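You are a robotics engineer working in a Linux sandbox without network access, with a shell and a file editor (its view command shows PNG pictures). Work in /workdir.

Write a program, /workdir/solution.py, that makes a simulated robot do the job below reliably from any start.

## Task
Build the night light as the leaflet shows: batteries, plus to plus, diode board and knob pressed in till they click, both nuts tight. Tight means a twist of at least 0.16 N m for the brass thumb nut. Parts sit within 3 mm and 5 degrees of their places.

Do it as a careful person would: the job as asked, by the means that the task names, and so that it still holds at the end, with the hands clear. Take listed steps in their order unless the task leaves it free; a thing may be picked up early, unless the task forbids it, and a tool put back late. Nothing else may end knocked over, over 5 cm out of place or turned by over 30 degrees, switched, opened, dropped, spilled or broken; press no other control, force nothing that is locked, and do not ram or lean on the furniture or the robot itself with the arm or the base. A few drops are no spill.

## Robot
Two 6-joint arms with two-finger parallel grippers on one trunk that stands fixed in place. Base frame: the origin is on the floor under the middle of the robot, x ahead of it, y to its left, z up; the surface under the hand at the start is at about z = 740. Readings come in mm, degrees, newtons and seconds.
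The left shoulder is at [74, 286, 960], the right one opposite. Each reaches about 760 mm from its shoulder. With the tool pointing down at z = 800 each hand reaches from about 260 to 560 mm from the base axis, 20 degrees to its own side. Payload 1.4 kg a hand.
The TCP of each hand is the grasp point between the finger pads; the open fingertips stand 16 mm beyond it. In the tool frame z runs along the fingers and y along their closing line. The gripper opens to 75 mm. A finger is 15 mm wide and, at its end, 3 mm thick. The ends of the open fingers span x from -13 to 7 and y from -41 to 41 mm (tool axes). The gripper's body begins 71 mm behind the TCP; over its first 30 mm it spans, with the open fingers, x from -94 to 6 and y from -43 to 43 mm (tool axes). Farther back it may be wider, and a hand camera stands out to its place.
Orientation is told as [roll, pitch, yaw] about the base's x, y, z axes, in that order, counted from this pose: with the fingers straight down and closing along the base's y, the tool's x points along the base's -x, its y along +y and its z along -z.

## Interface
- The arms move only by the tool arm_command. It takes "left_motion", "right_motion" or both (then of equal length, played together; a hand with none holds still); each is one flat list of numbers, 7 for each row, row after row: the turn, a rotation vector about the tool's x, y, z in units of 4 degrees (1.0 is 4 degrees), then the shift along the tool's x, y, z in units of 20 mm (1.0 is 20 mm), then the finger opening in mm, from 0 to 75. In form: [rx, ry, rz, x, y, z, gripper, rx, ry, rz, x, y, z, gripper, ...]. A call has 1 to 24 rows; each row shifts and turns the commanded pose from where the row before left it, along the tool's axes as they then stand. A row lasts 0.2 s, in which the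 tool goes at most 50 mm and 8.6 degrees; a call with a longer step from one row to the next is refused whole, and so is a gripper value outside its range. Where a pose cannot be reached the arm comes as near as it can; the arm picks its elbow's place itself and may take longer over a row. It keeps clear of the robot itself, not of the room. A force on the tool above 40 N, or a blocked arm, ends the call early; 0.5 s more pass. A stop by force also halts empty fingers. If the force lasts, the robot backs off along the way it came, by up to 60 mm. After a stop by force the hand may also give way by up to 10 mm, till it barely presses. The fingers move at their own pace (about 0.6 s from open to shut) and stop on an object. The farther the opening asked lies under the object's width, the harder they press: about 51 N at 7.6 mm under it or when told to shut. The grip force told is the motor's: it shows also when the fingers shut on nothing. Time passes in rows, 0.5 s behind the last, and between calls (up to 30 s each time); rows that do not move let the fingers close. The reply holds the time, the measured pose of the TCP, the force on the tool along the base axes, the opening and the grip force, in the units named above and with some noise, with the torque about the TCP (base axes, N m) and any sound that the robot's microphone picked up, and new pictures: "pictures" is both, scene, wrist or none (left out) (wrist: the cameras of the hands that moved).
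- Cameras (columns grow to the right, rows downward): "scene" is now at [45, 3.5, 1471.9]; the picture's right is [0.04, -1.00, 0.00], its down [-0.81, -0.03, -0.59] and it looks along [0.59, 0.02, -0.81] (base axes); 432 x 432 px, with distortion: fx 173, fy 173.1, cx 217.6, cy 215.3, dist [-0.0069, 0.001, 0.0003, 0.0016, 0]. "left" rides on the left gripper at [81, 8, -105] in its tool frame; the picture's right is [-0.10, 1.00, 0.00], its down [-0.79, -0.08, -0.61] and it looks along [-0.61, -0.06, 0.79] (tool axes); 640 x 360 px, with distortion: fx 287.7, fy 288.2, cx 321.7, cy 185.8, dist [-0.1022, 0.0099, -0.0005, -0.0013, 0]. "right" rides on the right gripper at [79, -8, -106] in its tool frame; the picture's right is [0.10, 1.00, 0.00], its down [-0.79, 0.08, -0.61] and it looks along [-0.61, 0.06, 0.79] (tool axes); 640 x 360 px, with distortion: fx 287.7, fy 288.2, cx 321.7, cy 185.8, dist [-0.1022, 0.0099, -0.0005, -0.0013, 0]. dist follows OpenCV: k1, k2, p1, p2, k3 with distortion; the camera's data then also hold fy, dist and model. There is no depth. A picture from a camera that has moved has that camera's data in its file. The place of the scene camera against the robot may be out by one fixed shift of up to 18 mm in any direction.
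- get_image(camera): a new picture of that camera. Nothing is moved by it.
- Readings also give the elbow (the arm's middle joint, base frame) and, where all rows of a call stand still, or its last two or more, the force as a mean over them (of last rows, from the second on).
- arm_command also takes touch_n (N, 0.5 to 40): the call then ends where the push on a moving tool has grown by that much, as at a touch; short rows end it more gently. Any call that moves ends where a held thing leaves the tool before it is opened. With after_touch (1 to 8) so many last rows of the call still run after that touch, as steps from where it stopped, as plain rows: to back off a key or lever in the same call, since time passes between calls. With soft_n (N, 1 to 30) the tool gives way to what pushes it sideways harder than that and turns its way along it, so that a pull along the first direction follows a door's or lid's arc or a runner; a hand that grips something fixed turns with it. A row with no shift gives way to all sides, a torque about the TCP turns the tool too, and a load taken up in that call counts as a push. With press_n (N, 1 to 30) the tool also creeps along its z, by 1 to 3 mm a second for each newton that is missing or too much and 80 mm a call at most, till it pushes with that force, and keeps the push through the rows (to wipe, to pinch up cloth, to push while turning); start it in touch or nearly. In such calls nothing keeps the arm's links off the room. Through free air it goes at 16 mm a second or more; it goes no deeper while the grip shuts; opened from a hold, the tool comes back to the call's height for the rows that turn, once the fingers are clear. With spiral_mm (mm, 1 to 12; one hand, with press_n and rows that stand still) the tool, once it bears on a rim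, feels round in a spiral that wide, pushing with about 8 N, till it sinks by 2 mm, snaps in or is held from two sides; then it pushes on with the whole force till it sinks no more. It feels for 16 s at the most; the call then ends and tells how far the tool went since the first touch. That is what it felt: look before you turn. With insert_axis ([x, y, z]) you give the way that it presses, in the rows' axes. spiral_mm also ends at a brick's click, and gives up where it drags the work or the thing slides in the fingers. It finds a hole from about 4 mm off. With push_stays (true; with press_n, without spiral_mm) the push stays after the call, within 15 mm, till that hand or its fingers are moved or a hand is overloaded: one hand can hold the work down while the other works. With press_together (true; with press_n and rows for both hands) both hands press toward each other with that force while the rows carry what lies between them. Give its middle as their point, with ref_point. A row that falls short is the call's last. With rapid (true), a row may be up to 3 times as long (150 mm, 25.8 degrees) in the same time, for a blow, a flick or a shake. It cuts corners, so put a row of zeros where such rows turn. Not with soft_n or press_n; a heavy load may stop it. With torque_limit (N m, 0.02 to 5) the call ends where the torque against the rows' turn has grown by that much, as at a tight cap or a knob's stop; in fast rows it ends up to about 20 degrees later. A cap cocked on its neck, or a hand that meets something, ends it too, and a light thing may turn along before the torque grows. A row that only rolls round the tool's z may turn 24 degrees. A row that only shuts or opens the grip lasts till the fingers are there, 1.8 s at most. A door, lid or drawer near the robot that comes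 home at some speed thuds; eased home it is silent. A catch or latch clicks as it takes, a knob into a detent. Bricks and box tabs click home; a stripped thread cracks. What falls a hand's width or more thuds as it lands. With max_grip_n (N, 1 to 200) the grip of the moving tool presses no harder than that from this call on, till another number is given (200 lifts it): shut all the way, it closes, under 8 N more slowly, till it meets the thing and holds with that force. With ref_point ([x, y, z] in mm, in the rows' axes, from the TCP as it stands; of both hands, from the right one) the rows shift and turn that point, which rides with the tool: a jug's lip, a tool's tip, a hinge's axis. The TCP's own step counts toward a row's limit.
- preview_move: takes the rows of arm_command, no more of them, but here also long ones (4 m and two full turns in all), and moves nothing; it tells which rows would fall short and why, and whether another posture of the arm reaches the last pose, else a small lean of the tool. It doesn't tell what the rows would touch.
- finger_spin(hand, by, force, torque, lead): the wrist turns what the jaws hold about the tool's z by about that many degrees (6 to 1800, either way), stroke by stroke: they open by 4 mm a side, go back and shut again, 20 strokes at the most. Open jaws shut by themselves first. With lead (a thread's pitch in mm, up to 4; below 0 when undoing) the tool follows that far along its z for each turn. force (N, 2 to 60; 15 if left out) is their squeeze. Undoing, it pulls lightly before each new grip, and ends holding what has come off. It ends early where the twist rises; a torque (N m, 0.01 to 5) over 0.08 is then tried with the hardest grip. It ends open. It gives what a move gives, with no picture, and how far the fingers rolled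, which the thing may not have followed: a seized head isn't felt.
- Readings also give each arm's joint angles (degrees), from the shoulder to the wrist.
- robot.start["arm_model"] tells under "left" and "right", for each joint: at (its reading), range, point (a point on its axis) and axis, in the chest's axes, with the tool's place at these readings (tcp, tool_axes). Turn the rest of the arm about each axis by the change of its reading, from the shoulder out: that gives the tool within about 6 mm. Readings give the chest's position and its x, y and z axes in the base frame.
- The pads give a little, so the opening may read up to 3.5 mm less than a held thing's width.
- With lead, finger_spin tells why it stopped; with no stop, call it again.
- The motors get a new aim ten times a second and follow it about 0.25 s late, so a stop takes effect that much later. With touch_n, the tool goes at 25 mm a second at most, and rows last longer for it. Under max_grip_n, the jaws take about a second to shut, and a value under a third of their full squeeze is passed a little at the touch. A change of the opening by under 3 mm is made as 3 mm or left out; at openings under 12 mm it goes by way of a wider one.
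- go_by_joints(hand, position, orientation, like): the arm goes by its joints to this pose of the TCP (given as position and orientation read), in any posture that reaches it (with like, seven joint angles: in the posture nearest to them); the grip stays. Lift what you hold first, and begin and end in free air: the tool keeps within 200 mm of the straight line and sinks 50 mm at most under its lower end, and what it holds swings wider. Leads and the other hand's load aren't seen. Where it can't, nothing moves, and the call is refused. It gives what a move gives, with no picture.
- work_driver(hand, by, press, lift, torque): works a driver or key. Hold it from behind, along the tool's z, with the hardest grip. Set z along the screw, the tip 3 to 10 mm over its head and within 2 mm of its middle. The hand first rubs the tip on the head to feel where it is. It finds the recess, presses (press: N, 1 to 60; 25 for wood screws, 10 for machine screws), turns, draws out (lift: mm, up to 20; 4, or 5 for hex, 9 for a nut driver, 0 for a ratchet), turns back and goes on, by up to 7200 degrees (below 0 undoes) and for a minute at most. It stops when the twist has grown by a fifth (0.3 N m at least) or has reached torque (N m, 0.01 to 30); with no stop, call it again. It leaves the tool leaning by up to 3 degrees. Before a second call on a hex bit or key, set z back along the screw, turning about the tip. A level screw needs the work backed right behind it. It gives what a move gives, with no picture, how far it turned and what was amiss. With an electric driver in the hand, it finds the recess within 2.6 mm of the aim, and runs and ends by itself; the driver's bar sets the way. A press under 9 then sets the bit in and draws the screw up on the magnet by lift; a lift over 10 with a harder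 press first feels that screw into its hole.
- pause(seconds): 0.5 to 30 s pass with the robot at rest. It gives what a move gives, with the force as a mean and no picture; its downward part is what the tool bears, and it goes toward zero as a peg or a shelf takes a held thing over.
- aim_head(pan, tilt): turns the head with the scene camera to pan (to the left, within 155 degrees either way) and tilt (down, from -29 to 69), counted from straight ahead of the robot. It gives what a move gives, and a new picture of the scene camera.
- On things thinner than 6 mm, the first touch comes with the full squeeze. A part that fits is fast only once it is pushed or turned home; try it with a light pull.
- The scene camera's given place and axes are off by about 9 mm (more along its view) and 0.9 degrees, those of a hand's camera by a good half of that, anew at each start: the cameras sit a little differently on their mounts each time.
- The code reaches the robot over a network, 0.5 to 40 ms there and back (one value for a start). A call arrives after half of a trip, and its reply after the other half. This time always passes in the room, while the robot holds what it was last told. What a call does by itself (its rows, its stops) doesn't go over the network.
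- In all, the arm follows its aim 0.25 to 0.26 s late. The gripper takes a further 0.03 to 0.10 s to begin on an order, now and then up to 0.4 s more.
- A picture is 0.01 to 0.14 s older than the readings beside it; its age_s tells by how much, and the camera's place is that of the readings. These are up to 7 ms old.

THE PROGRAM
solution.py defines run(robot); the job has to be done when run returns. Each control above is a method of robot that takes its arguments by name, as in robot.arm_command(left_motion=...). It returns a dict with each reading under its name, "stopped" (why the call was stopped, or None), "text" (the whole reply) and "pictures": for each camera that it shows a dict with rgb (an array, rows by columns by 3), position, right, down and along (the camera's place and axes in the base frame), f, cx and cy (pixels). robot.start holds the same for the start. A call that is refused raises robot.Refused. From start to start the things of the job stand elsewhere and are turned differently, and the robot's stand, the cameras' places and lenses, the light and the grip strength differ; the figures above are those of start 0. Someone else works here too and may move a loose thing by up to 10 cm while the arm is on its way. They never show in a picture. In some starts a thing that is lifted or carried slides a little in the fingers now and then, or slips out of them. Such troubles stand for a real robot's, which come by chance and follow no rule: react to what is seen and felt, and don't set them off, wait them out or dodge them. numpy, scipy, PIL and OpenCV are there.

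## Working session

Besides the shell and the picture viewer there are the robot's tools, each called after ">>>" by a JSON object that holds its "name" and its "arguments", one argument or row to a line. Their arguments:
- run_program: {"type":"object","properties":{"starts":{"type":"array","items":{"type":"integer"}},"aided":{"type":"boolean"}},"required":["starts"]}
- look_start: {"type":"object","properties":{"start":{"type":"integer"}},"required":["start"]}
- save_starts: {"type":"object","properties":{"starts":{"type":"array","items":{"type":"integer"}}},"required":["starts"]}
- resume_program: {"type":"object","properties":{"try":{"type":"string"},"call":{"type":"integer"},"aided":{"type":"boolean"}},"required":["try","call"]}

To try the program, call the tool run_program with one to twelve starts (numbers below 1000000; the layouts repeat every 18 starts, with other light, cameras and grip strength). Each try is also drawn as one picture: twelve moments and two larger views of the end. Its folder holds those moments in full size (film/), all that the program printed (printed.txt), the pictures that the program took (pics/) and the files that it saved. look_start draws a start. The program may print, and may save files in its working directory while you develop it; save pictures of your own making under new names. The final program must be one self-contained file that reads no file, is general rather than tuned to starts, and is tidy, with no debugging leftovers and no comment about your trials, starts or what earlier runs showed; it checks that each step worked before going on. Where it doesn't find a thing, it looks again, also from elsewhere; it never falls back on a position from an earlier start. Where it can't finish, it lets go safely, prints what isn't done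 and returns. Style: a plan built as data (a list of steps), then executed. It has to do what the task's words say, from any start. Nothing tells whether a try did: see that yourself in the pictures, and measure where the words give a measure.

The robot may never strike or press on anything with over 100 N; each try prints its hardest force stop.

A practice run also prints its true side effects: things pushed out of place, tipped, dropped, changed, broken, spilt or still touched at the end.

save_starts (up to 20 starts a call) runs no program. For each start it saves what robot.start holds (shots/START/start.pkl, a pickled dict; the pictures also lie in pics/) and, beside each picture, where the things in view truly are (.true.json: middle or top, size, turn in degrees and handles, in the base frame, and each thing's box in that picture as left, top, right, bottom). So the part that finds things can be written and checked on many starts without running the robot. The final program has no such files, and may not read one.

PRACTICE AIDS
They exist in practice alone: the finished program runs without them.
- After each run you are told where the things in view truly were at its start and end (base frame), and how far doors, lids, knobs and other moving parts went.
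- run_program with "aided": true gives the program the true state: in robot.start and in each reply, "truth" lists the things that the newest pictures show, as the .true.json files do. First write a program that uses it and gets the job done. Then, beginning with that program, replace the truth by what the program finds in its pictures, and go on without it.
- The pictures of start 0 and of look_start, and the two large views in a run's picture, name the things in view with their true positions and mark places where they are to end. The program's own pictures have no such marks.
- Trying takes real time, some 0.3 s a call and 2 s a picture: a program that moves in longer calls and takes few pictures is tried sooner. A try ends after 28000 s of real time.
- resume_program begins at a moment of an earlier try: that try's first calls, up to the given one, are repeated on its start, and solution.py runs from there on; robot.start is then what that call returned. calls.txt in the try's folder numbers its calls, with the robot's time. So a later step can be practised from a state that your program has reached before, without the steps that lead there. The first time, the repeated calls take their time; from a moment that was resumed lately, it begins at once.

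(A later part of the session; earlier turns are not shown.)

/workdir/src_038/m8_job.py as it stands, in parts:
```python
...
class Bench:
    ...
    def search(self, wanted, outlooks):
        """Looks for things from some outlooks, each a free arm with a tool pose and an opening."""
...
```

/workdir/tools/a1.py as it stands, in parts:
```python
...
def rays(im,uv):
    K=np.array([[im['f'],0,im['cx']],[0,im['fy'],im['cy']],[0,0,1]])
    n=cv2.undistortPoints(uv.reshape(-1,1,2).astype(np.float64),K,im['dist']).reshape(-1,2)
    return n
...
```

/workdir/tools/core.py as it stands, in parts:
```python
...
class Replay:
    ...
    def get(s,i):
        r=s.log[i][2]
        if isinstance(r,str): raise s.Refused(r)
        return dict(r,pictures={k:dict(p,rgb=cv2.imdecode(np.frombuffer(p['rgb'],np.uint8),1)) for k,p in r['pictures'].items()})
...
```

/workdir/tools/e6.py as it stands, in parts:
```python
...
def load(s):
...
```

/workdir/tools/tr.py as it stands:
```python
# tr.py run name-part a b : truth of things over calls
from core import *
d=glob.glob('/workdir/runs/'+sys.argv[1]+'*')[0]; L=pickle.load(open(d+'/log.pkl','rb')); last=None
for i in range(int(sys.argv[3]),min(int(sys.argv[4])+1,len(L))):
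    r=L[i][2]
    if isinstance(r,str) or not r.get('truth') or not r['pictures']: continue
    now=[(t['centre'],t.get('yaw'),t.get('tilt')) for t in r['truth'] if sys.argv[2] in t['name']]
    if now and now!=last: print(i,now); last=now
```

View /workdir/runs/038_start96/film.png

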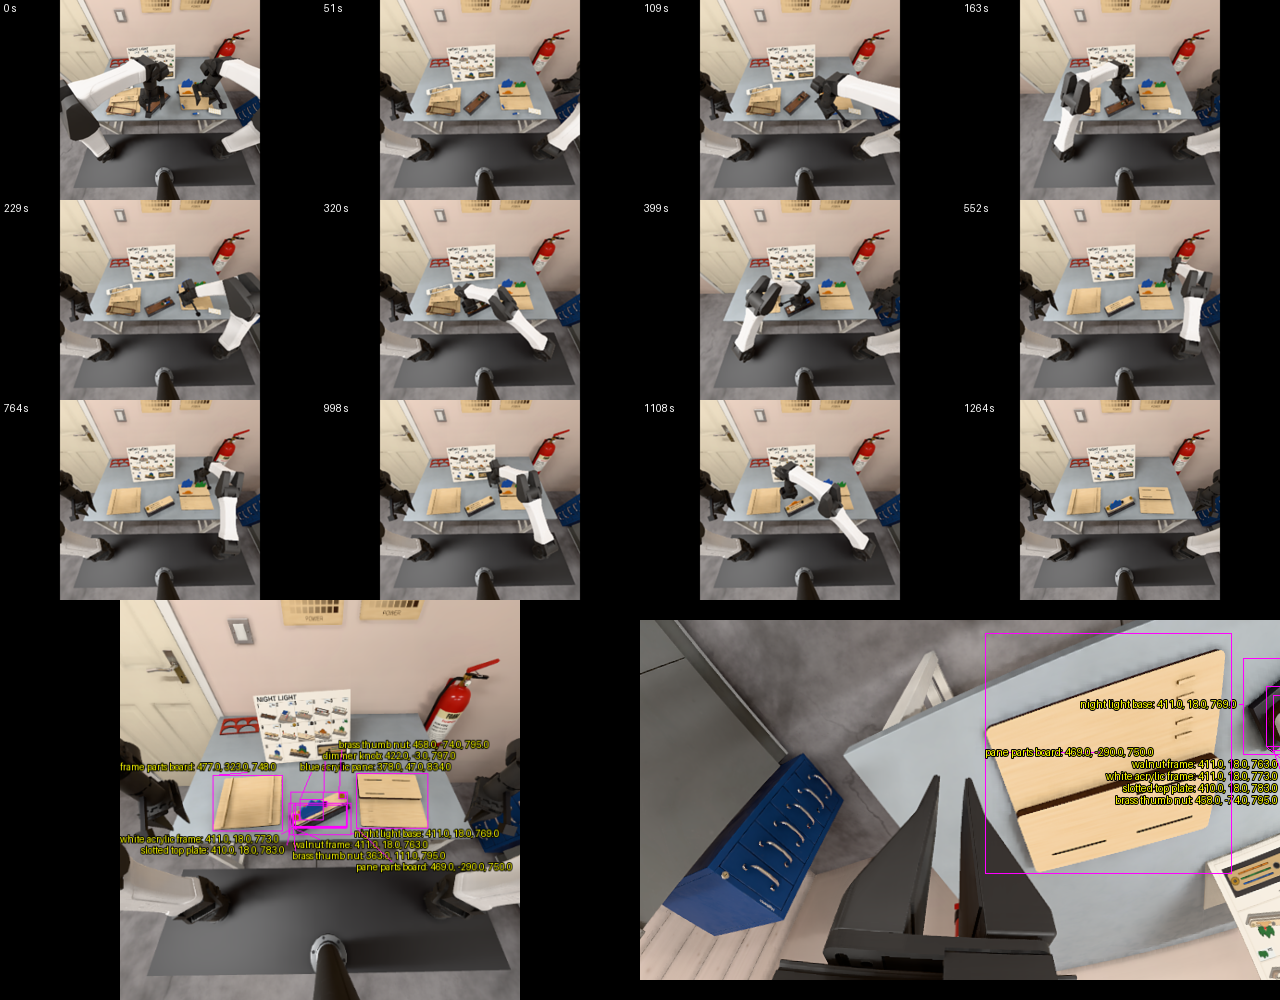

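```bash
cd /workdir && cat tools/n.sh; grep -n "left \[" runs/038_start96/notes.txt | tail -4 | cut -c1-200; echo; for s in 95 94; do echo "#### $s"; sed -n '/== first nut try 0/,/== knob/p' runs/038_start$s/notes.txt | grep -E "==|landed|turned|pull|TROUBLE|nut:|in hand|side|hover|sunk|rubbed" | cut -c1-170 | head -60; done
```

```text
#!/bin/bash
# n.sh run_start [from-pattern] [lines] : compact notes
f=$(ls -d /workdir/runs/$1*)/notes.txt
grep -v "^      try\|  station [a-z]" $f | sed 's/  */ /g; s/\[ /[/g; s/ \]/]/g' | awk -v p="${2:-.}" '$0~p{on=1} on' | head -${3:-60} | cut -c1-${4:-190}
602:  left [ 0.05 -0.47  0.04] 0.08337029118438812 TRUE [-23.71  -0.27  54.  ] yaw 19.0 tilt 0 base [411.0, 18.0, 769.0] 117.0
641:  left [0.32 0.03 0.14] 0.2568995659681622 TRUE [ 40.58 -15.07  56.  ] yaw 0.0 tilt 0 base [411.0, 18.0, 769.0] 117.0
700:  left [-0.28 -0.19  0.06] 0.2037384647240377 TRUE [40.7   0.59 74.  ] yaw 0.0 tilt 0 base [411.0, 18.0, 769.0] 117.0
740:  left [ 0.2   0.27 -0.01] 0.4915141729037436 TRUE [40.82 16.24 91.  ] yaw 0.0 tilt 0 base [411.0, 18.0, 769.0] 117.0

#### 95
== first nut try 0 call 320 t 499
  nut: right cost 3.3 final True gap 8.0 tool [  0.39  -1.45  18.8   -0.    -0.   -75.  ] goal [298.39  45.5  788.06  -0.     0.    30.32]
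    in hand [-0.77  0.07 -0.26 -0.04 -0.1  -0.  ] 22.4 [0.5, -0.9, -2.8]
    hover [-1.78  0.91 13.59] 6.138477707889024 [ 63.  41.  85.  51.  89. -66.] [ 0.01 -0.2   0.12 -0.24 -0.05  0.31]
    sunk [ 0.47 -0.58  7.51] 0.06449942087681393 [-0.1, -0.5, 1.6]
    sunk [ 0.57 -0.48  4.59] -2.8649577192203424 [-0.5, -0.5, 0.4]
    landed [0. 0.] [-3.17 -2.33  0.78] -6.670581872121602 TRUE [104.   0.  59.] yaw -18.0 tilt 1 base [297.0, 149.0, 769.0] -90.0
    side False slide [-0.  0.  0.  0.  0.  0.] before [-0.18  0.08 -0.09 -0.07  0.04 -0.  ]
    hover [-0.35  1.91 12.02] 4.568545820086342 [ 63.  41.  84.  53.  91. -66.] [ 0.01 -0.2   0.12 -0.24 -0.05  0.31]
    sunk [1.5  1.3  7.37] -0.08024049427990576 [-1.0, -0.9, 0.9]
    landed [1. 1.] [-0.19  0.88  7.18] -0.2736624632270832 TRUE [108.   3.  65.] yaw -18.0 tilt 3 base [297.0, 149.0, 769.0] -90.0
    turned [ 2.76 -7.36  4.97] 180.0 TRUE [107.  -8.  59.] yaw 163.0 tilt 2 base [297.0, 149.0, 769.0] -90.0
    pull 1.30111847279818
    hover [-0.18  1.28 11.73] 4.280534936034428 [ 63.  40.  87.  49.  90. -67.] [ 0.01 -0.73  0.   -0.2  -0.11  0.31]
    sunk [ 0.04  0.96 10.82] 3.3656193135351486 [0.2, -0.7, 1.6]
    sunk [ 1.64 -0.18  5.93] -1.5158742926856803 [-1.0, -1.1, 0.1]
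    landed [1.8  0.56] [-1.12 -1.4   2.02] -5.434446971713669 TRUE [108.   1.  61.] yaw -18.0 tilt 1 base [297.0, 149.0, 769.0] -90.0
    turned [ 4.66 -5.95  5.41] 180.0 TRUE [110.  -6.  59.] yaw 163.0 tilt 1 base [297.0, 149.0, 769.0] -90.0
    pull 6.6549467698745275
    hover [-2.21  1.43 13.78] 6.327707143514999 [ 62.  39.  88.  48.  90. -66.] [ 0.01 -0.46 -0.13 -0.09 -0.11  0.23]
    sunk [ 0.05 -0.05  7.47] 0.018264173128613947 [-0.3, -2.1, 0.2]
    sunk [ 0.58 -0.45  5.46] -1.9948833253622524 [-0.6, -1.4, 0.2]
    landed [0.2  0.71] [ 0.71 -1.38  2.9 ] -4.548761419472953 TRUE [108.   1.  61.] yaw -18.0 tilt 1 base [297.0, 149.0, 769.0] -90.0
    turned [ 4.4  -3.88  6.01] 180.0 TRUE [109.  -4.  60.] yaw 162.0 tilt 1 base [297.0, 149.0, 769.0] -90.0
    pull 4.21413310340904
TROUBLE call 426: the nut does not find its way into its place
== first nut try 1 call 426 t 630
  nut: left cost 0.5 final True gap 8.0 tool [ 1.5  0.  18.8  0.   0.   0. ] goal [297.48  42.18 788.3    0.4   -0.4  -89.62]
    in hand [-0.15 -0.17  0.35  0.08 -0.1  -0.  ] 22.8 [-0.2, 0.4, -2.8]
    hover [ 1.58  2.3  13.3 ] 5.8484825309597 [ 40.  26. 112.  44.  92. 101.] [ 0.09 -0.37 -0.12  0.01  0.07  0.2 ]
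    sunk [-0.92  0.21  5.63] -1.8228865603069835 [-0.9, 3.3, 1.4]
    landed [0. 0.] [-0.63  0.57  5.95] -1.495350893941577 TRUE [104.   1.  58.] yaw -163.0 tilt 0 base [297.0, 149.0, 769.0] -90.0
    turned [-0.45 -0.13  4.72] 220.0 TRUE [104.   1.  57.] yaw -22.0 tilt 0 base [297.0, 149.0, 769.0] -90.0
    pull 0.8027846755045402
== second nut try 0 call 530 t 800
  nut: right cost 7.9 final False gap 8.0 tool [ 1.06  1.06 18.8   0.   -0.   45.  ] goal [400.59  25.   740.     0.     0.    60.  ]
    in hand [ 0.22  0.08  0.54 -0.05  0.16  0.  ] 22.8 [-0.1, -0.3, -2.4]
  nut: left cost 0.5 final True gap 8.0 tool [ 1.5  0.  18.8  0.   0.   0. ] goal [296.81 249.88 788.45   0.34  -0.26 -89.61]
    in hand [-0.32 -0.09 -0.43  0.16  0.04  0.  ] 22.8 [0.0, -0.6, -2.4]
    hover [ 0.14  2.19 10.44] 2.987605999193647 [  2.   6. 140.  36.  92. 103.] [ 0.01 -0.47  0.05 -0.33  0.    0.1 ]
    sunk [-0.45 -0.92  4.75] -2.701698843335407 [-2.0, -0.1, 3.0]
    landed [0. 0.] [-0.74  0.32  4.9 ] -2.550188438522582 TRUE [-104.    0.   58.] yaw 99.0 tilt 0 base [295.0, 147.0, 769.0] -90.0
    turned [ 0.33 -1.65  2.15] 220.0 TRUE [-104.    0.   57.] yaw -120.0 tilt 0 base [295.0, 147.0, 769.0] -90.0
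    pull 0.4710817429556755
== knob try 0 call 645 t 985
#### 94
== first nut try 0 call 294 t 500
  nut: right cost 0.5 final True gap 8.0 tool [ 1.06  1.06 18.8   0.   -0.   45.  ] goal [328.23 -28.67 787.87   0.01  -0.01 -90.09]
    in hand [-0.31  0.04  0.26 -0.1   0.09  0.  ] 22.4 [-0.5, 0.1, -1.8]
    hover [-2.04  1.85 13.42] 5.972004382581304 [  53.   26.  109.   39.   88. -104.] [ 0.02 -0.33 -0.38 -0.1   0.2   0.12]
    sunk [ 0.18 -0.16  6.23] -1.2185690492511867 [-1.3, -1.7, 1.0]
    landed [0. 0.] [-1.   -2.06  3.1 ] -4.347486397371881 TRUE [106.   1.  60.] yaw 143.0 tilt 0 base [328.0, 76.0, 769.0] -90.0
    side True slide [ 1.23 -0.   -4.59  0.    0.    0.  ] before [-0.41  0.06 -0.11 -0.08 -0.11  0.  ]
    hover [-1.43  2.44 12.87] 5.415534444366358 [  54.   26.  111.   38.   90. -104.] [ 0.19 -0.33 -0.25 -0.17  0.29  0.12]
    sunk [-0.09  1.24  7.49] 0.037964143746307855 [-1.7, -2.4, 3.8]
    landed [1. 1.] [-0.34  1.15  7.64] 0.18672372815592553 TRUE [106.   2.  60.] yaw 143.0 tilt 2 base [328.0, 75.0, 769.0] -90.0
    turned [ 2.78 -5.23 10.56] 220.0 TRUE [109.  -4.  60.] yaw -75.0 tilt 1 base [328.0, 75.0, 769.0] -90.0
    pull 5.519081865116391
    hover [ 0.17  1.6  11.14] 3.6940763533137897 [  54.   26.  111.   37.   90. -104.] [ 0.08 -0.36 -0.21 -0.22  0.29  0.13]
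    sunk [1.21 1.03 7.92] 0.4722476160002316 [-0.9, -1.5, 3.1]
    landed [1.8  0.43] [-0.37  0.69  8.14] 0.6896436369173671 TRUE [106.   1.  60.] yaw 144.0 tilt 2 base [328.0, 75.0, 769.0] -90.0
    turned [ 2.61 -4.4  11.01] 220.0 TRUE [109.  -3.  60.] yaw -75.0 tilt 1 base [328.0, 75.0, 769.0] -90.0
    pull 6.352418913482779
    hover [-1.67  1.29 11.59] 4.137344584102038 [  54.   26.  112.   36.   90. -104.] [-0.05 -0.29 -0.32 -0.2   0.13  0.09]
    sunk [-0.54  0.31  6.36] -1.0869664502251908 [1.0, -1.1, 0.6]
    landed [0.2 0.2] [-2.61  0.32  5.78] -1.670591649509447 TRUE [104.   0.  58.] yaw 144.0 tilt 0 base [328.0, 75.0, 770.0] -90.0
    side True slide [ 0.98 -0.   -0.46  0.    0.    0.  ] before [ 0.51 -0.21  0.42 -0.02 -0.13  0.  ]
    hover [-1.1   2.29 12.7 ] 5.254375734900918 [  54.   25.  112.   37.   90. -104.] [-0.05 -0.29 -0.2  -0.26  0.13  0.09]
    sunk [0.58 0.78 8.59] 1.1395581666673706 [-0.4, -2.0, 3.0]
    landed [1.   0.81] [0.36 1.04 8.27] 0.819088814347765 TRUE [107.   0.  60.] yaw 144.0 tilt 0 base [327.0, 74.0, 769.0] -90.0
    turned [-3.62 -1.67  9.42] 220.0 TRUE [104.   0.  57.] yaw -73.0 tilt 0 base [327.0, 74.0, 769.0] -90.0
    pull 1.0314168540957098
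TROUBLE call 408: the nut does not find its way into its place
== first nut try 1 call 408 t 651
  nut: left cost 0.5 final True gap 8.0 tool [ 1.3   0.75 18.8   0.   -0.   30.  ] goal [327.31 -32.38 788.45   0.48  -0.57 -89.86]
    in hand [ 0.33 -0.08 -0.75  0.03 -0.23  0.  ] 22.7 [-0.1, 0.4, -2.2]
TROUBLE call 427: the left arm has stopped short: stopped in row 4 (left hand): the held thing left the tool; the commanded pose is now the measured one
== first nut try 2 call 427 t 687
  nut: left cost 0.5 final True gap 8.0 tool [  -0.39   -1.45   18.8    -0.     -0.   -105.  ] goal [327.39 -32.52 788.46   0.12  -0.67 -29.85]
    in hand [-0.27 -0.05  1.01 -0.06 -0.1  -0.  ] 22.5 [-0.3, 0.9, -3.2]
    hover [ 1.35  1.77 12.83] 5.378615287471234 [ 44.  40.  88.  54.  87. 105.] [-0.35 -0.46 -0.12 -0.04 -0.04  0.06]
    sunk [-0.33  0.11  6.23] -1.2156094595410423 [-2.9, -0.1, 2.4]
    landed [0. 0.] [-0.22 -0.06  6.47] -0.9812720272759634 TRUE [104.     0.82  58.  ] yaw -154.0 tilt 1 base [327.0, 71.0, 770.0] -91.0
    turned [-0.25 -0.44  5.05] 220.0 TRUE [104.     0.82  57.  ] yaw -12.0 tilt 0 base [327.0, 71.0, 769.0] -91.0
    pull 1.052657954875258
== second nut try 0 call 538 t 875
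  nut: right cost 7.8 final False gap 8.0 tool [ 1.5  0.  18.8  0.   0.   0. ] goal [404.12 -25.   740.     0.     0.     0.  ]
    in hand [-0.82 -0.02 -0.3  -0.02 -0.24 -0.  ] 22.5 [-0.8, -0.2, -2.8]
  nut: left cost 0.5 final True gap 8.0 tool [ 1.3   0.75 18.8   0.   -0.   30.  ] goal [327.76 171.88 788.66   0.33  -0.34 -89.99]
    in hand [-0.66 -0.07  0.52  0.06 -0.28  0.  ] 22.5 [-0.8, -0.6, -2.7]
    hover [ 0.66  2.12 10.93] 3.47869652191946 [ 16.  16. 127.  39.  89. 108.] [-0.07 -0.23 -0.41 -0.14 -0.02  0.07]
    sunk [-0.1  -0.89  5.13] -2.315734489361148 [-2.5, 0.5, 3.1]
    landed [0. 0.] [-0.69 -0.07  5.19] -2.263104978916772 TRUE [-104.    0.   58.] yaw 10.0 tilt 0 base [327.0, 69.0, 769.0] -90.0
    turned [ 0.31 -0.61  4.12] 220.0 TRUE [-104.    0.   57.] yaw 151.0 tilt 0 base [327.0, 69.0, 769.0] -90.0
    pull 0.37579589729887175
== knob try 0 call 641 t 1044
```

```bash
cd /workdir && python3 tools/tr.py 038_start95 battery 85 200 | cut -c1-200 | head -30
```

```text
88 [([305.0, -110.0, 753.0], 177.0, 0), ([308.0, 211.0, 770.0], -90.0, 8)]
95 [([303.0, -106.0, 771.0], 177.0, 2), ([308.0, 211.0, 770.0], -90.0, 8)]
97 [([284.0, 213.0, 796.0], -89.0, 2), ([308.0, 211.0, 770.0], -90.0, 8)]
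99 [([290.0, 211.0, 784.0], -89.0, 1), ([308.0, 211.0, 770.0], -90.0, 8)]
105 [([287.0, 209.0, 784.0], -90.0, 1), ([308.0, 211.0, 770.0], -90.0, 8)]
109 [([288.0, 210.0, 784.0], -89.0, 1), ([308.0, 211.0, 770.0], -90.0, 8)]
111 [([288.0, 209.0, 784.0], -90.0, 1), ([308.0, 211.0, 770.0], -90.0, 8)]
113 [([282.0, 211.0, 777.0], -90.0, 2), ([308.0, 211.0, 770.0], -90.0, 8)]
120 [([285.0, 211.0, 770.0], -90.0, 14), ([308.0, 211.0, 770.0], -90.0, 8)]
```

```bash
cd /workdir && cat tools/tr.py; python3 - <<'E'
import pickle
L=pickle.load(open('runs/038_start95/log.pkl','rb'))
for i in (88,120):
    for t in L[i][2].get('truth',[]):
        if 'battery' in t['name']: print(i,t)
E
```

```text
# tr.py run name-part a b : truth of things over calls
from core import *
d=glob.glob('/workdir/runs/'+sys.argv[1]+'*')[0]; L=pickle.load(open(d+'/log.pkl','rb')); last=None
for i in range(int(sys.argv[3]),min(int(sys.argv[4])+1,len(L))):
    r=L[i][2]
    if isinstance(r,str) or not r.get('truth') or not r['pictures']: continue
    now=[(t['centre'],t.get('yaw'),t.get('tilt')) for t in r['truth'] if sys.argv[2] in t['name']]
    if now and now!=last: print(i,now); last=now
88 {'name': 'blue battery', 'centre': [305.0, -110.0, 753.0], 'size': [50.0, 14.0, 14.0], 'yaw': 177.0, 'tilt': 0, 'foot_top_z': [746.0, 760.0]}
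88 {'name': 'blue battery', 'centre': [308.0, 211.0, 770.0], 'size': [50.0, 14.0, 14.0], 'yaw': -90.0, 'tilt': 8, 'foot_top_z': [760.0, 780.0]}
120 {'name': 'blue battery', 'centre': [285.0, 211.0, 770.0], 'size': [50.0, 14.0, 14.0], 'yaw': -90.0, 'tilt': 14, 'foot_top_z': [761.0, 780.0]}
120 {'name': 'blue battery', 'centre': [308.0, 211.0, 770.0], 'size': [50.0, 14.0, 14.0], 'yaw': -90.0, 'tilt': 8, 'foot_top_z': [760.0, 780.0]}
```

```bash
cd /workdir && for d in runs/03[78]_start*; do echo -n "$(basename $d) "; grep "^  left" $d/notes.txt | head -2 | sed 's/  */ /g; s/base \[.*//' | cut -c1-110 | tr '\n' '|'; echo; done
```

```text
037_start72  left [ 0.19 -0.05 0.26] 0.11207751807185191 TRUE [-62.07 11.5 26. ] yaw 0.0 tilt 2 | left [-0.08 -0.29 0.13] 0.012598200718412236 TRUE [-62. -12. 26.] yaw 0.0 tilt 1 |
037_start74  left [-0.05 0.1 0.11] 0.17470114426352779 TRUE [-62.1 10.45 26. ] yaw 0.0 tilt 1 | left [-0.19 0.36 0.18] 0.3167076450763038 TRUE [-62.07 -11.51 26. ] yaw -1.0 tilt 70 |
037_start75  left [-0.06 0.5 0.65] 0.960769131669387 TRUE [-62. 12. 26.] yaw 1.0 tilt 1 | left [0.22 0.65 0.33] 0.1790982669544781 TRUE [-62. -11. 26.] yaw -1.0 tilt 3 |
037_start76  left [-0.22 0.42 0.27] 0.1587217581228849 TRUE [-62. 11. 27.] yaw 0.0 tilt 1 | left [0.21 0.56 0.36] 0.18929096932302095 TRUE [-62. -12. 26.] yaw -1.0 tilt 1 |
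037_start78  left [0.33 0.45 0.44] 0.12101395463761713 TRUE [-62. 12. 26.] yaw 0.0 tilt 2 | left [-0.04 0.42 0.19] 0.047218306808388184 TRUE [-62. -11. 26.] yaw 0.0 tilt 110 |
037_start79  left [-0.05 -0.37 0.11] 0.19052114599347378 TRUE [-61.25 11.32 26. ] yaw 0.0 tilt 2 | left [ 0.01 -0.11 0.05] 0.016002202111346907 TRUE [-62.51 -11.2 26. ] yaw 0.0 tilt 0 |
037_start81  left [-0.18 0.39 0.27] 0.6883602910744261 TRUE [-62.6 12.39 26. ] yaw 1.0 tilt 0 | left [ 0.17 -0.31 0.32] 0.11917333550662777 TRUE [-62.18 -11.02 26. ] yaw 0.0 tilt 1 |
037_start82  left [-0.03 -0.46 0.57] 0.00605711102071402 TRUE [-62.05 11.28 26. ] yaw 0.0 tilt 1 | left [ 0.25 -0.44 0.41] 0.1738880617130323 TRUE [-62.49 -12.83 26. ] yaw 1.0 tilt 1 |
037_start84  left [ 0.16 -0.41 0.45] 1.608755447837262 TRUE [-62.07 11.51 26. ] yaw 1.0 tilt 3 | left [ 0.3 -0.4 0.32] 0.09867153122042809 TRUE [-61.6 -11.31 26. ] yaw 1.0 tilt 1 |
037_start85  left [-0.15 -0.21 0.2 ] 0.42975698280102803 TRUE [-62.01 10.03 26. ] yaw 0.0 tilt 5 | left [-0.07 -0.15 0.13] 0.13473379867361762 TRUE [-63.06 -11.33 26. ] yaw -1.0 tilt 1 |
037_start87  left [-0.03 -0.24 0.11] 0.2207195683584777 TRUE [-61.9 11.53 26. ] yaw -1.0 tilt 4 | left [-0.11 -0.14 0.19] 0.8381262072505515 TRUE [-61.92 -11.79 26. ] yaw -1.0 tilt 1 |
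037_start88  left [-0.06 0.02 0.14] 0.8577472066859985 TRUE [-62. 11. 26.] yaw 1.0 tilt 2 | left [-0.21 -0.02 0.28] 0.7489728991178687 TRUE [-62. -12. 26.] yaw 0.0 tilt 2 |
038_start100  left [ 0.24 -0.24 0.31] 0.02528139721442093 TRUE [-62.05 11.28 26. ] yaw 0.0 tilt 4 | left [ 0.25 -0.77 0.5 ] 1.5003093936022447 TRUE [-62. -12. 26.] yaw 0.0 tilt 0 |
038_start101  left [-0.06 0.19 0.12] 0.3560656476481196 TRUE [-62.46 11.81 26. ] yaw 0.0 tilt 112 | left [-0.12 0.28 0.16] 0.34832595903364605 TRUE [-62.07 -11.51 27. ] yaw -1.0 tilt 4 |
038_start103  left [-0.15 -0.15 0.2 ] 0.6162823159807832 TRUE [-62.01 10.03 26. ] yaw 0.0 tilt 5 | left [-0.1 -0.28 0.18] 0.49601155153279225 TRUE [-62.15 -11.74 26. ] yaw 0.0 tilt 3 |
038_start104  left [ 0.13 -0.38 0.21] 0.12789664641296253 TRUE [-62.07 11.51 26. ] yaw 0.0 tilt 3 | left [ 0.01 -0.13 0.03] 0.08840177412561946 TRUE [-62.46 -11.81 26. ] yaw 0.0 tilt 1 |
038_start105  left [-0.04 0.37 0.19] 0.04286615511510533 TRUE [-62.13 11.56 26. ] yaw 0.0 tilt 1 | left [-0.12 -0.1 0.22] 0.4442621055906802 TRUE [-61.2 -12.01 26. ] yaw 0.0 tilt 1 |
038_start106  left [-0.1 -0.05 0.19] 0.6904118884423531 TRUE [-62. 11. 26.] yaw 0.0 tilt 2 | left [-0.02 -0.11 0.09] 0.09315768592513746 TRUE [-62. -12. 26.] yaw 0.0 tilt 1 |
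038_start143  left [-0.08 0.18 0.12] 0.20583922876865846 TRUE [-62.46 11.81 26. ] yaw 0.0 tilt 2 | left [0.32 0.54 0.46] 0.10939635325503688 TRUE [-62.94 -11.01 26. ] yaw 0.0 tilt 2 |
038_start91  left [-0.07 -0.02 0.19] 0.03148071271316161 TRUE [-61.54 11.9 26. ] yaw -1.0 tilt 1 | left [ 0.04 -0.11 0.06] 0.2967154891613256 TRUE [-61.6 -11.31 26. ] yaw 0.0 tilt 3 |
038_start94  left [-0.13 0.09 0.24] 0.6095363985847885 TRUE [-62. 12. 26.] yaw 0.0 tilt 4 | left [-0.18 -0.02 0.18] 0.5013099954404255 TRUE [-62. -12. 26.] yaw 1.0 tilt 1 |
038_start95  left [ 0.23 -0.49 1.15] 3.9847477484191236 TRUE [-62. 11. 27.] yaw 0.0 tilt 8 | left [-0.5 -0.15 0.38] 0.3165259902987783 TRUE [-62. -12. 27.] yaw 0.0 tilt 14 |
038_start96  left [-0.11 0.29 0.19] 0.05957742110986886 TRUE [-61.63 11.2 26. ] yaw 0.0 tilt 113 | left [0.13 0.58 0.21] 0.2803550159373995 TRUE [-62.26 -12.05 26. ] yaw 0.0 tilt 2 |
038_start98  left [ 0.28 -0.46 0.19] 0.5254276527681601 TRUE [-62.07 11.51 27. ] yaw 0.0 tilt 4 | left [ 0.06 -0.08 0.72] 1.2195289132987979 TRUE [-62.46 -11.81 26. ] yaw 0.0 tilt 94 |
```

```bash
cd /workdir && cat > tools/bp.py <<'E'
# bp.py runs... : pitch of the seated batteries from their true boxes
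import sys, glob, pickle, re, numpy as np
for run in sys.argv[1:]:
  for d in sorted(glob.glob(f'/workdir/runs/{run}*')):
    try: L=pickle.load(open(d+'/log.pkl','rb'))
    except Exception: continue
    N=open(d+'/notes.txt').read()
    m=re.search(r'== diode board try 0 call (\d+)',N)
    if not m: continue
    out=[]
    for i in range(int(m[1]),len(L)):
        r=L[i][2]
        if isinstance(r,str) or not r.get('truth') or not r['pictures']: continue
        B=[t for t in r['truth'] if 'battery' in t['name'] and t['centre'][2]<775]
        if len(B)==2:
            row=[]
            for t in B:
                H=t['foot_top_z'][1]-t['foot_top_z'][0]; T=np.radians(t['tilt']); best=None
                for p in np.radians(np.arange(0,15,.25)):
                    c=np.cos(T)/np.cos(p)
                    if abs(c)>1.0001: continue
                    h=50*np.sin(p)+14*(abs(c)+np.sqrt(max(1-c*c,0)))*np.cos(p)
                    if best is None or abs(h-H)<best[0]: best=abs(h-H),np.degrees(p)
                row.append((round(best[1],1),t['tilt'],t['centre'][2]))
            if not out or row!=out[-1][1]: out.append((i,row))
    print(d[14:], out[0], out[-1] if len(out)>1 else '') if out else None
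E
python3 tools/bp.py 035 036 037 038 | sed 's/np.float64//g'
```

```text
035_start125 (160, [((1.2), 1, 770.0), ((3.0), 157, 770.0)]) (424, [((1.2), 1, 770.0), ((3.2), 158, 769.0)])
035_start54 (119, [((1.8), 2, 769.0), ((1.8), 2, 769.0)]) (169, [((1.2), 1, 769.0), ((1.8), 2, 769.0)])
035_start55 (114, [((1.2), 1, 769.0), ((0.8), 2, 769.0)]) (423, [((1.2), 1, 769.0), ((0.0), 0, 769.0)])
035_start56 (146, [((1.8), 2, 770.0), ((1.5), 83, 769.0)]) (546, [((0.8), 2, 770.0), ((2.2), 86, 769.0)])
035_start59 (123, [((1.8), 2, 769.0), ((0.8), 6, 769.0)]) (644, [((0.8), 2, 769.0), ((0.0), 5, 769.0)])
035_start60 (126, [((2.2), 111, 769.0), ((0.8), 2, 769.0)]) (729, [((2.0), 112, 769.0), ((0.0), 0, 769.0)])
035_start61 (128, [((1.8), 2, 769.0), ((0.8), 2, 769.0)]) (156, [((1.2), 1, 769.0), ((0.8), 2, 769.0)])
035_start62 (127, [((2.2), 86, 769.0), ((1.2), 1, 769.0)]) (446, [((2.2), 90, 769.0), ((1.2), 1, 769.0)])
035_start63 (114, [((0.0), 1, 769.0), ((1.2), 1, 769.0)]) (190, [((0.0), 0, 769.0), ((1.2), 1, 769.0)])
035_start65 (119, [((1.2), 1, 769.0), ((2.8), 116, 769.0)]) (446, [((1.2), 1, 769.0), ((2.8), 115, 769.0)])
035_start67 (142, [((1.8), 2, 769.0), ((1.5), 3, 770.0)]) (630, [((1.2), 1, 769.0), ((1.5), 3, 770.0)])
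035_start68 (141, [((1.2), 1, 769.0), ((2.2), 5, 769.0)]) (321, [((0.0), 0, 769.0), ((1.8), 2, 769.0)])
037_start72 (143, [((0.0), 1, 769.0), ((0.0), 0, 769.0)]) (515, [((0.0), 0, 769.0), ((0.0), 0, 769.0)])
037_start74 (192, [((0.0), 1, 769.0), ((2.2), 70, 769.0)]) (506, [((0.0), 0, 769.0), ((3.2), 68, 769.0)])
037_start75 (121, [((1.5), 3, 769.0), ((1.2), 1, 769.0)]) (366, [((1.2), 1, 769.0), ((0.0), 0, 769.0)])
037_start76 (165, [((0.0), 1, 769.0), ((1.2), 1, 770.0)]) (368, [((0.0), 0, 769.0), ((1.2), 1, 770.0)])
037_start78 (135, [((0.0), 110, 769.0), ((1.2), 1, 769.0)]) (404, [((1.0), 112, 769.0), ((1.2), 1, 769.0)])
037_start79 (128, [((0.0), 0, 769.0), ((1.2), 1, 769.0)]) (326, [((0.0), 0, 769.0), ((0.0), 0, 769.0)])
037_start81 (120, [((0.0), 0, 769.0), ((0.0), 1, 769.0)]) (454, [((0.0), 0, 769.0), ((0.0), 0, 769.0)])
037_start82 (378, [((0.0), 1, 769.0), ((0.0), 0, 769.0)]) (522, [((0.0), 0, 769.0), ((0.0), 0, 769.0)])
037_start84 (121, [((1.2), 1, 769.0), ((2.8), 3, 769.0)]) (342, [((1.2), 1, 769.0), ((1.8), 2, 769.0)])
037_start85 (128, [((1.2), 1, 769.0), ((2.8), 4, 769.0)]) (455, [((1.2), 1, 769.0), ((2.8), 3, 769.0)])
037_start87 (135, [((1.5), 3, 769.0), ((1.2), 1, 769.0)]) (552, [((0.8), 2, 769.0), ((1.2), 1, 769.0)])
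037_start88 (119, [((1.8), 2, 769.0), ((1.2), 1, 769.0)]) (509, [((1.2), 1, 769.0), ((0.0), 0, 769.0)])
038_start100 (155, [((0.0), 0, 769.0), ((0.8), 2, 769.0)]) (492, [((0.0), 0, 769.0), ((0.0), 1, 769.0)])
038_start101 (109, [((2.8), 4, 770.0), ((2.0), 112, 769.0)]) (460, [((2.8), 3, 769.0), ((2.0), 112, 769.0)])
038_start103 (112, [((2.8), 3, 769.0), ((2.8), 4, 769.0)]) (635, [((1.8), 2, 769.0), ((2.8), 3, 769.0)])
038_start104 (134, [((1.8), 2, 769.0), ((0.0), 1, 769.0)]) (292, [((1.2), 1, 769.0), ((0.0), 0, 769.0)])
038_start105 (169, [((0.0), 1, 769.0), ((0.0), 1, 769.0)]) (330, [((0.0), 0, 769.0), ((0.0), 0, 769.0)])
038_start106 (158, [((0.0), 1, 769.0), ((0.0), 2, 769.0)]) (471, [((0.0), 0, 769.0), ((0.0), 0, 769.0)])
038_start143 (145, [((0.8), 2, 769.0), ((1.8), 2, 769.0)]) (181, [((1.2), 1, 769.0), ((1.2), 1, 769.0)])
038_start91 (116, [((1.2), 1, 769.0), ((1.5), 3, 769.0)]) (347, [((1.2), 1, 769.0), ((1.2), 1, 769.0)])
038_start94 (138, [((1.2), 1, 769.0), ((0.2), 3, 769.0)]) (571, [((0.0), 0, 769.0), ((0.0), 1, 769.0)])
038_start95 (120, [((2.5), 14, 770.0), ((5.5), 8, 770.0)]) (834, [((1.0), 15, 770.0), ((2.8), 3, 770.0)])
038_start96 (112, [((2.0), 113, 769.0), ((1.8), 2, 769.0)]) (601, [((2.0), 112, 769.0), ((1.2), 1, 769.0)])
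038_start98 (114, [((2.2), 94, 769.0), ((2.8), 4, 770.0)]) (390, [((1.8), 92, 769.0), ((2.8), 3, 770.0)])
```

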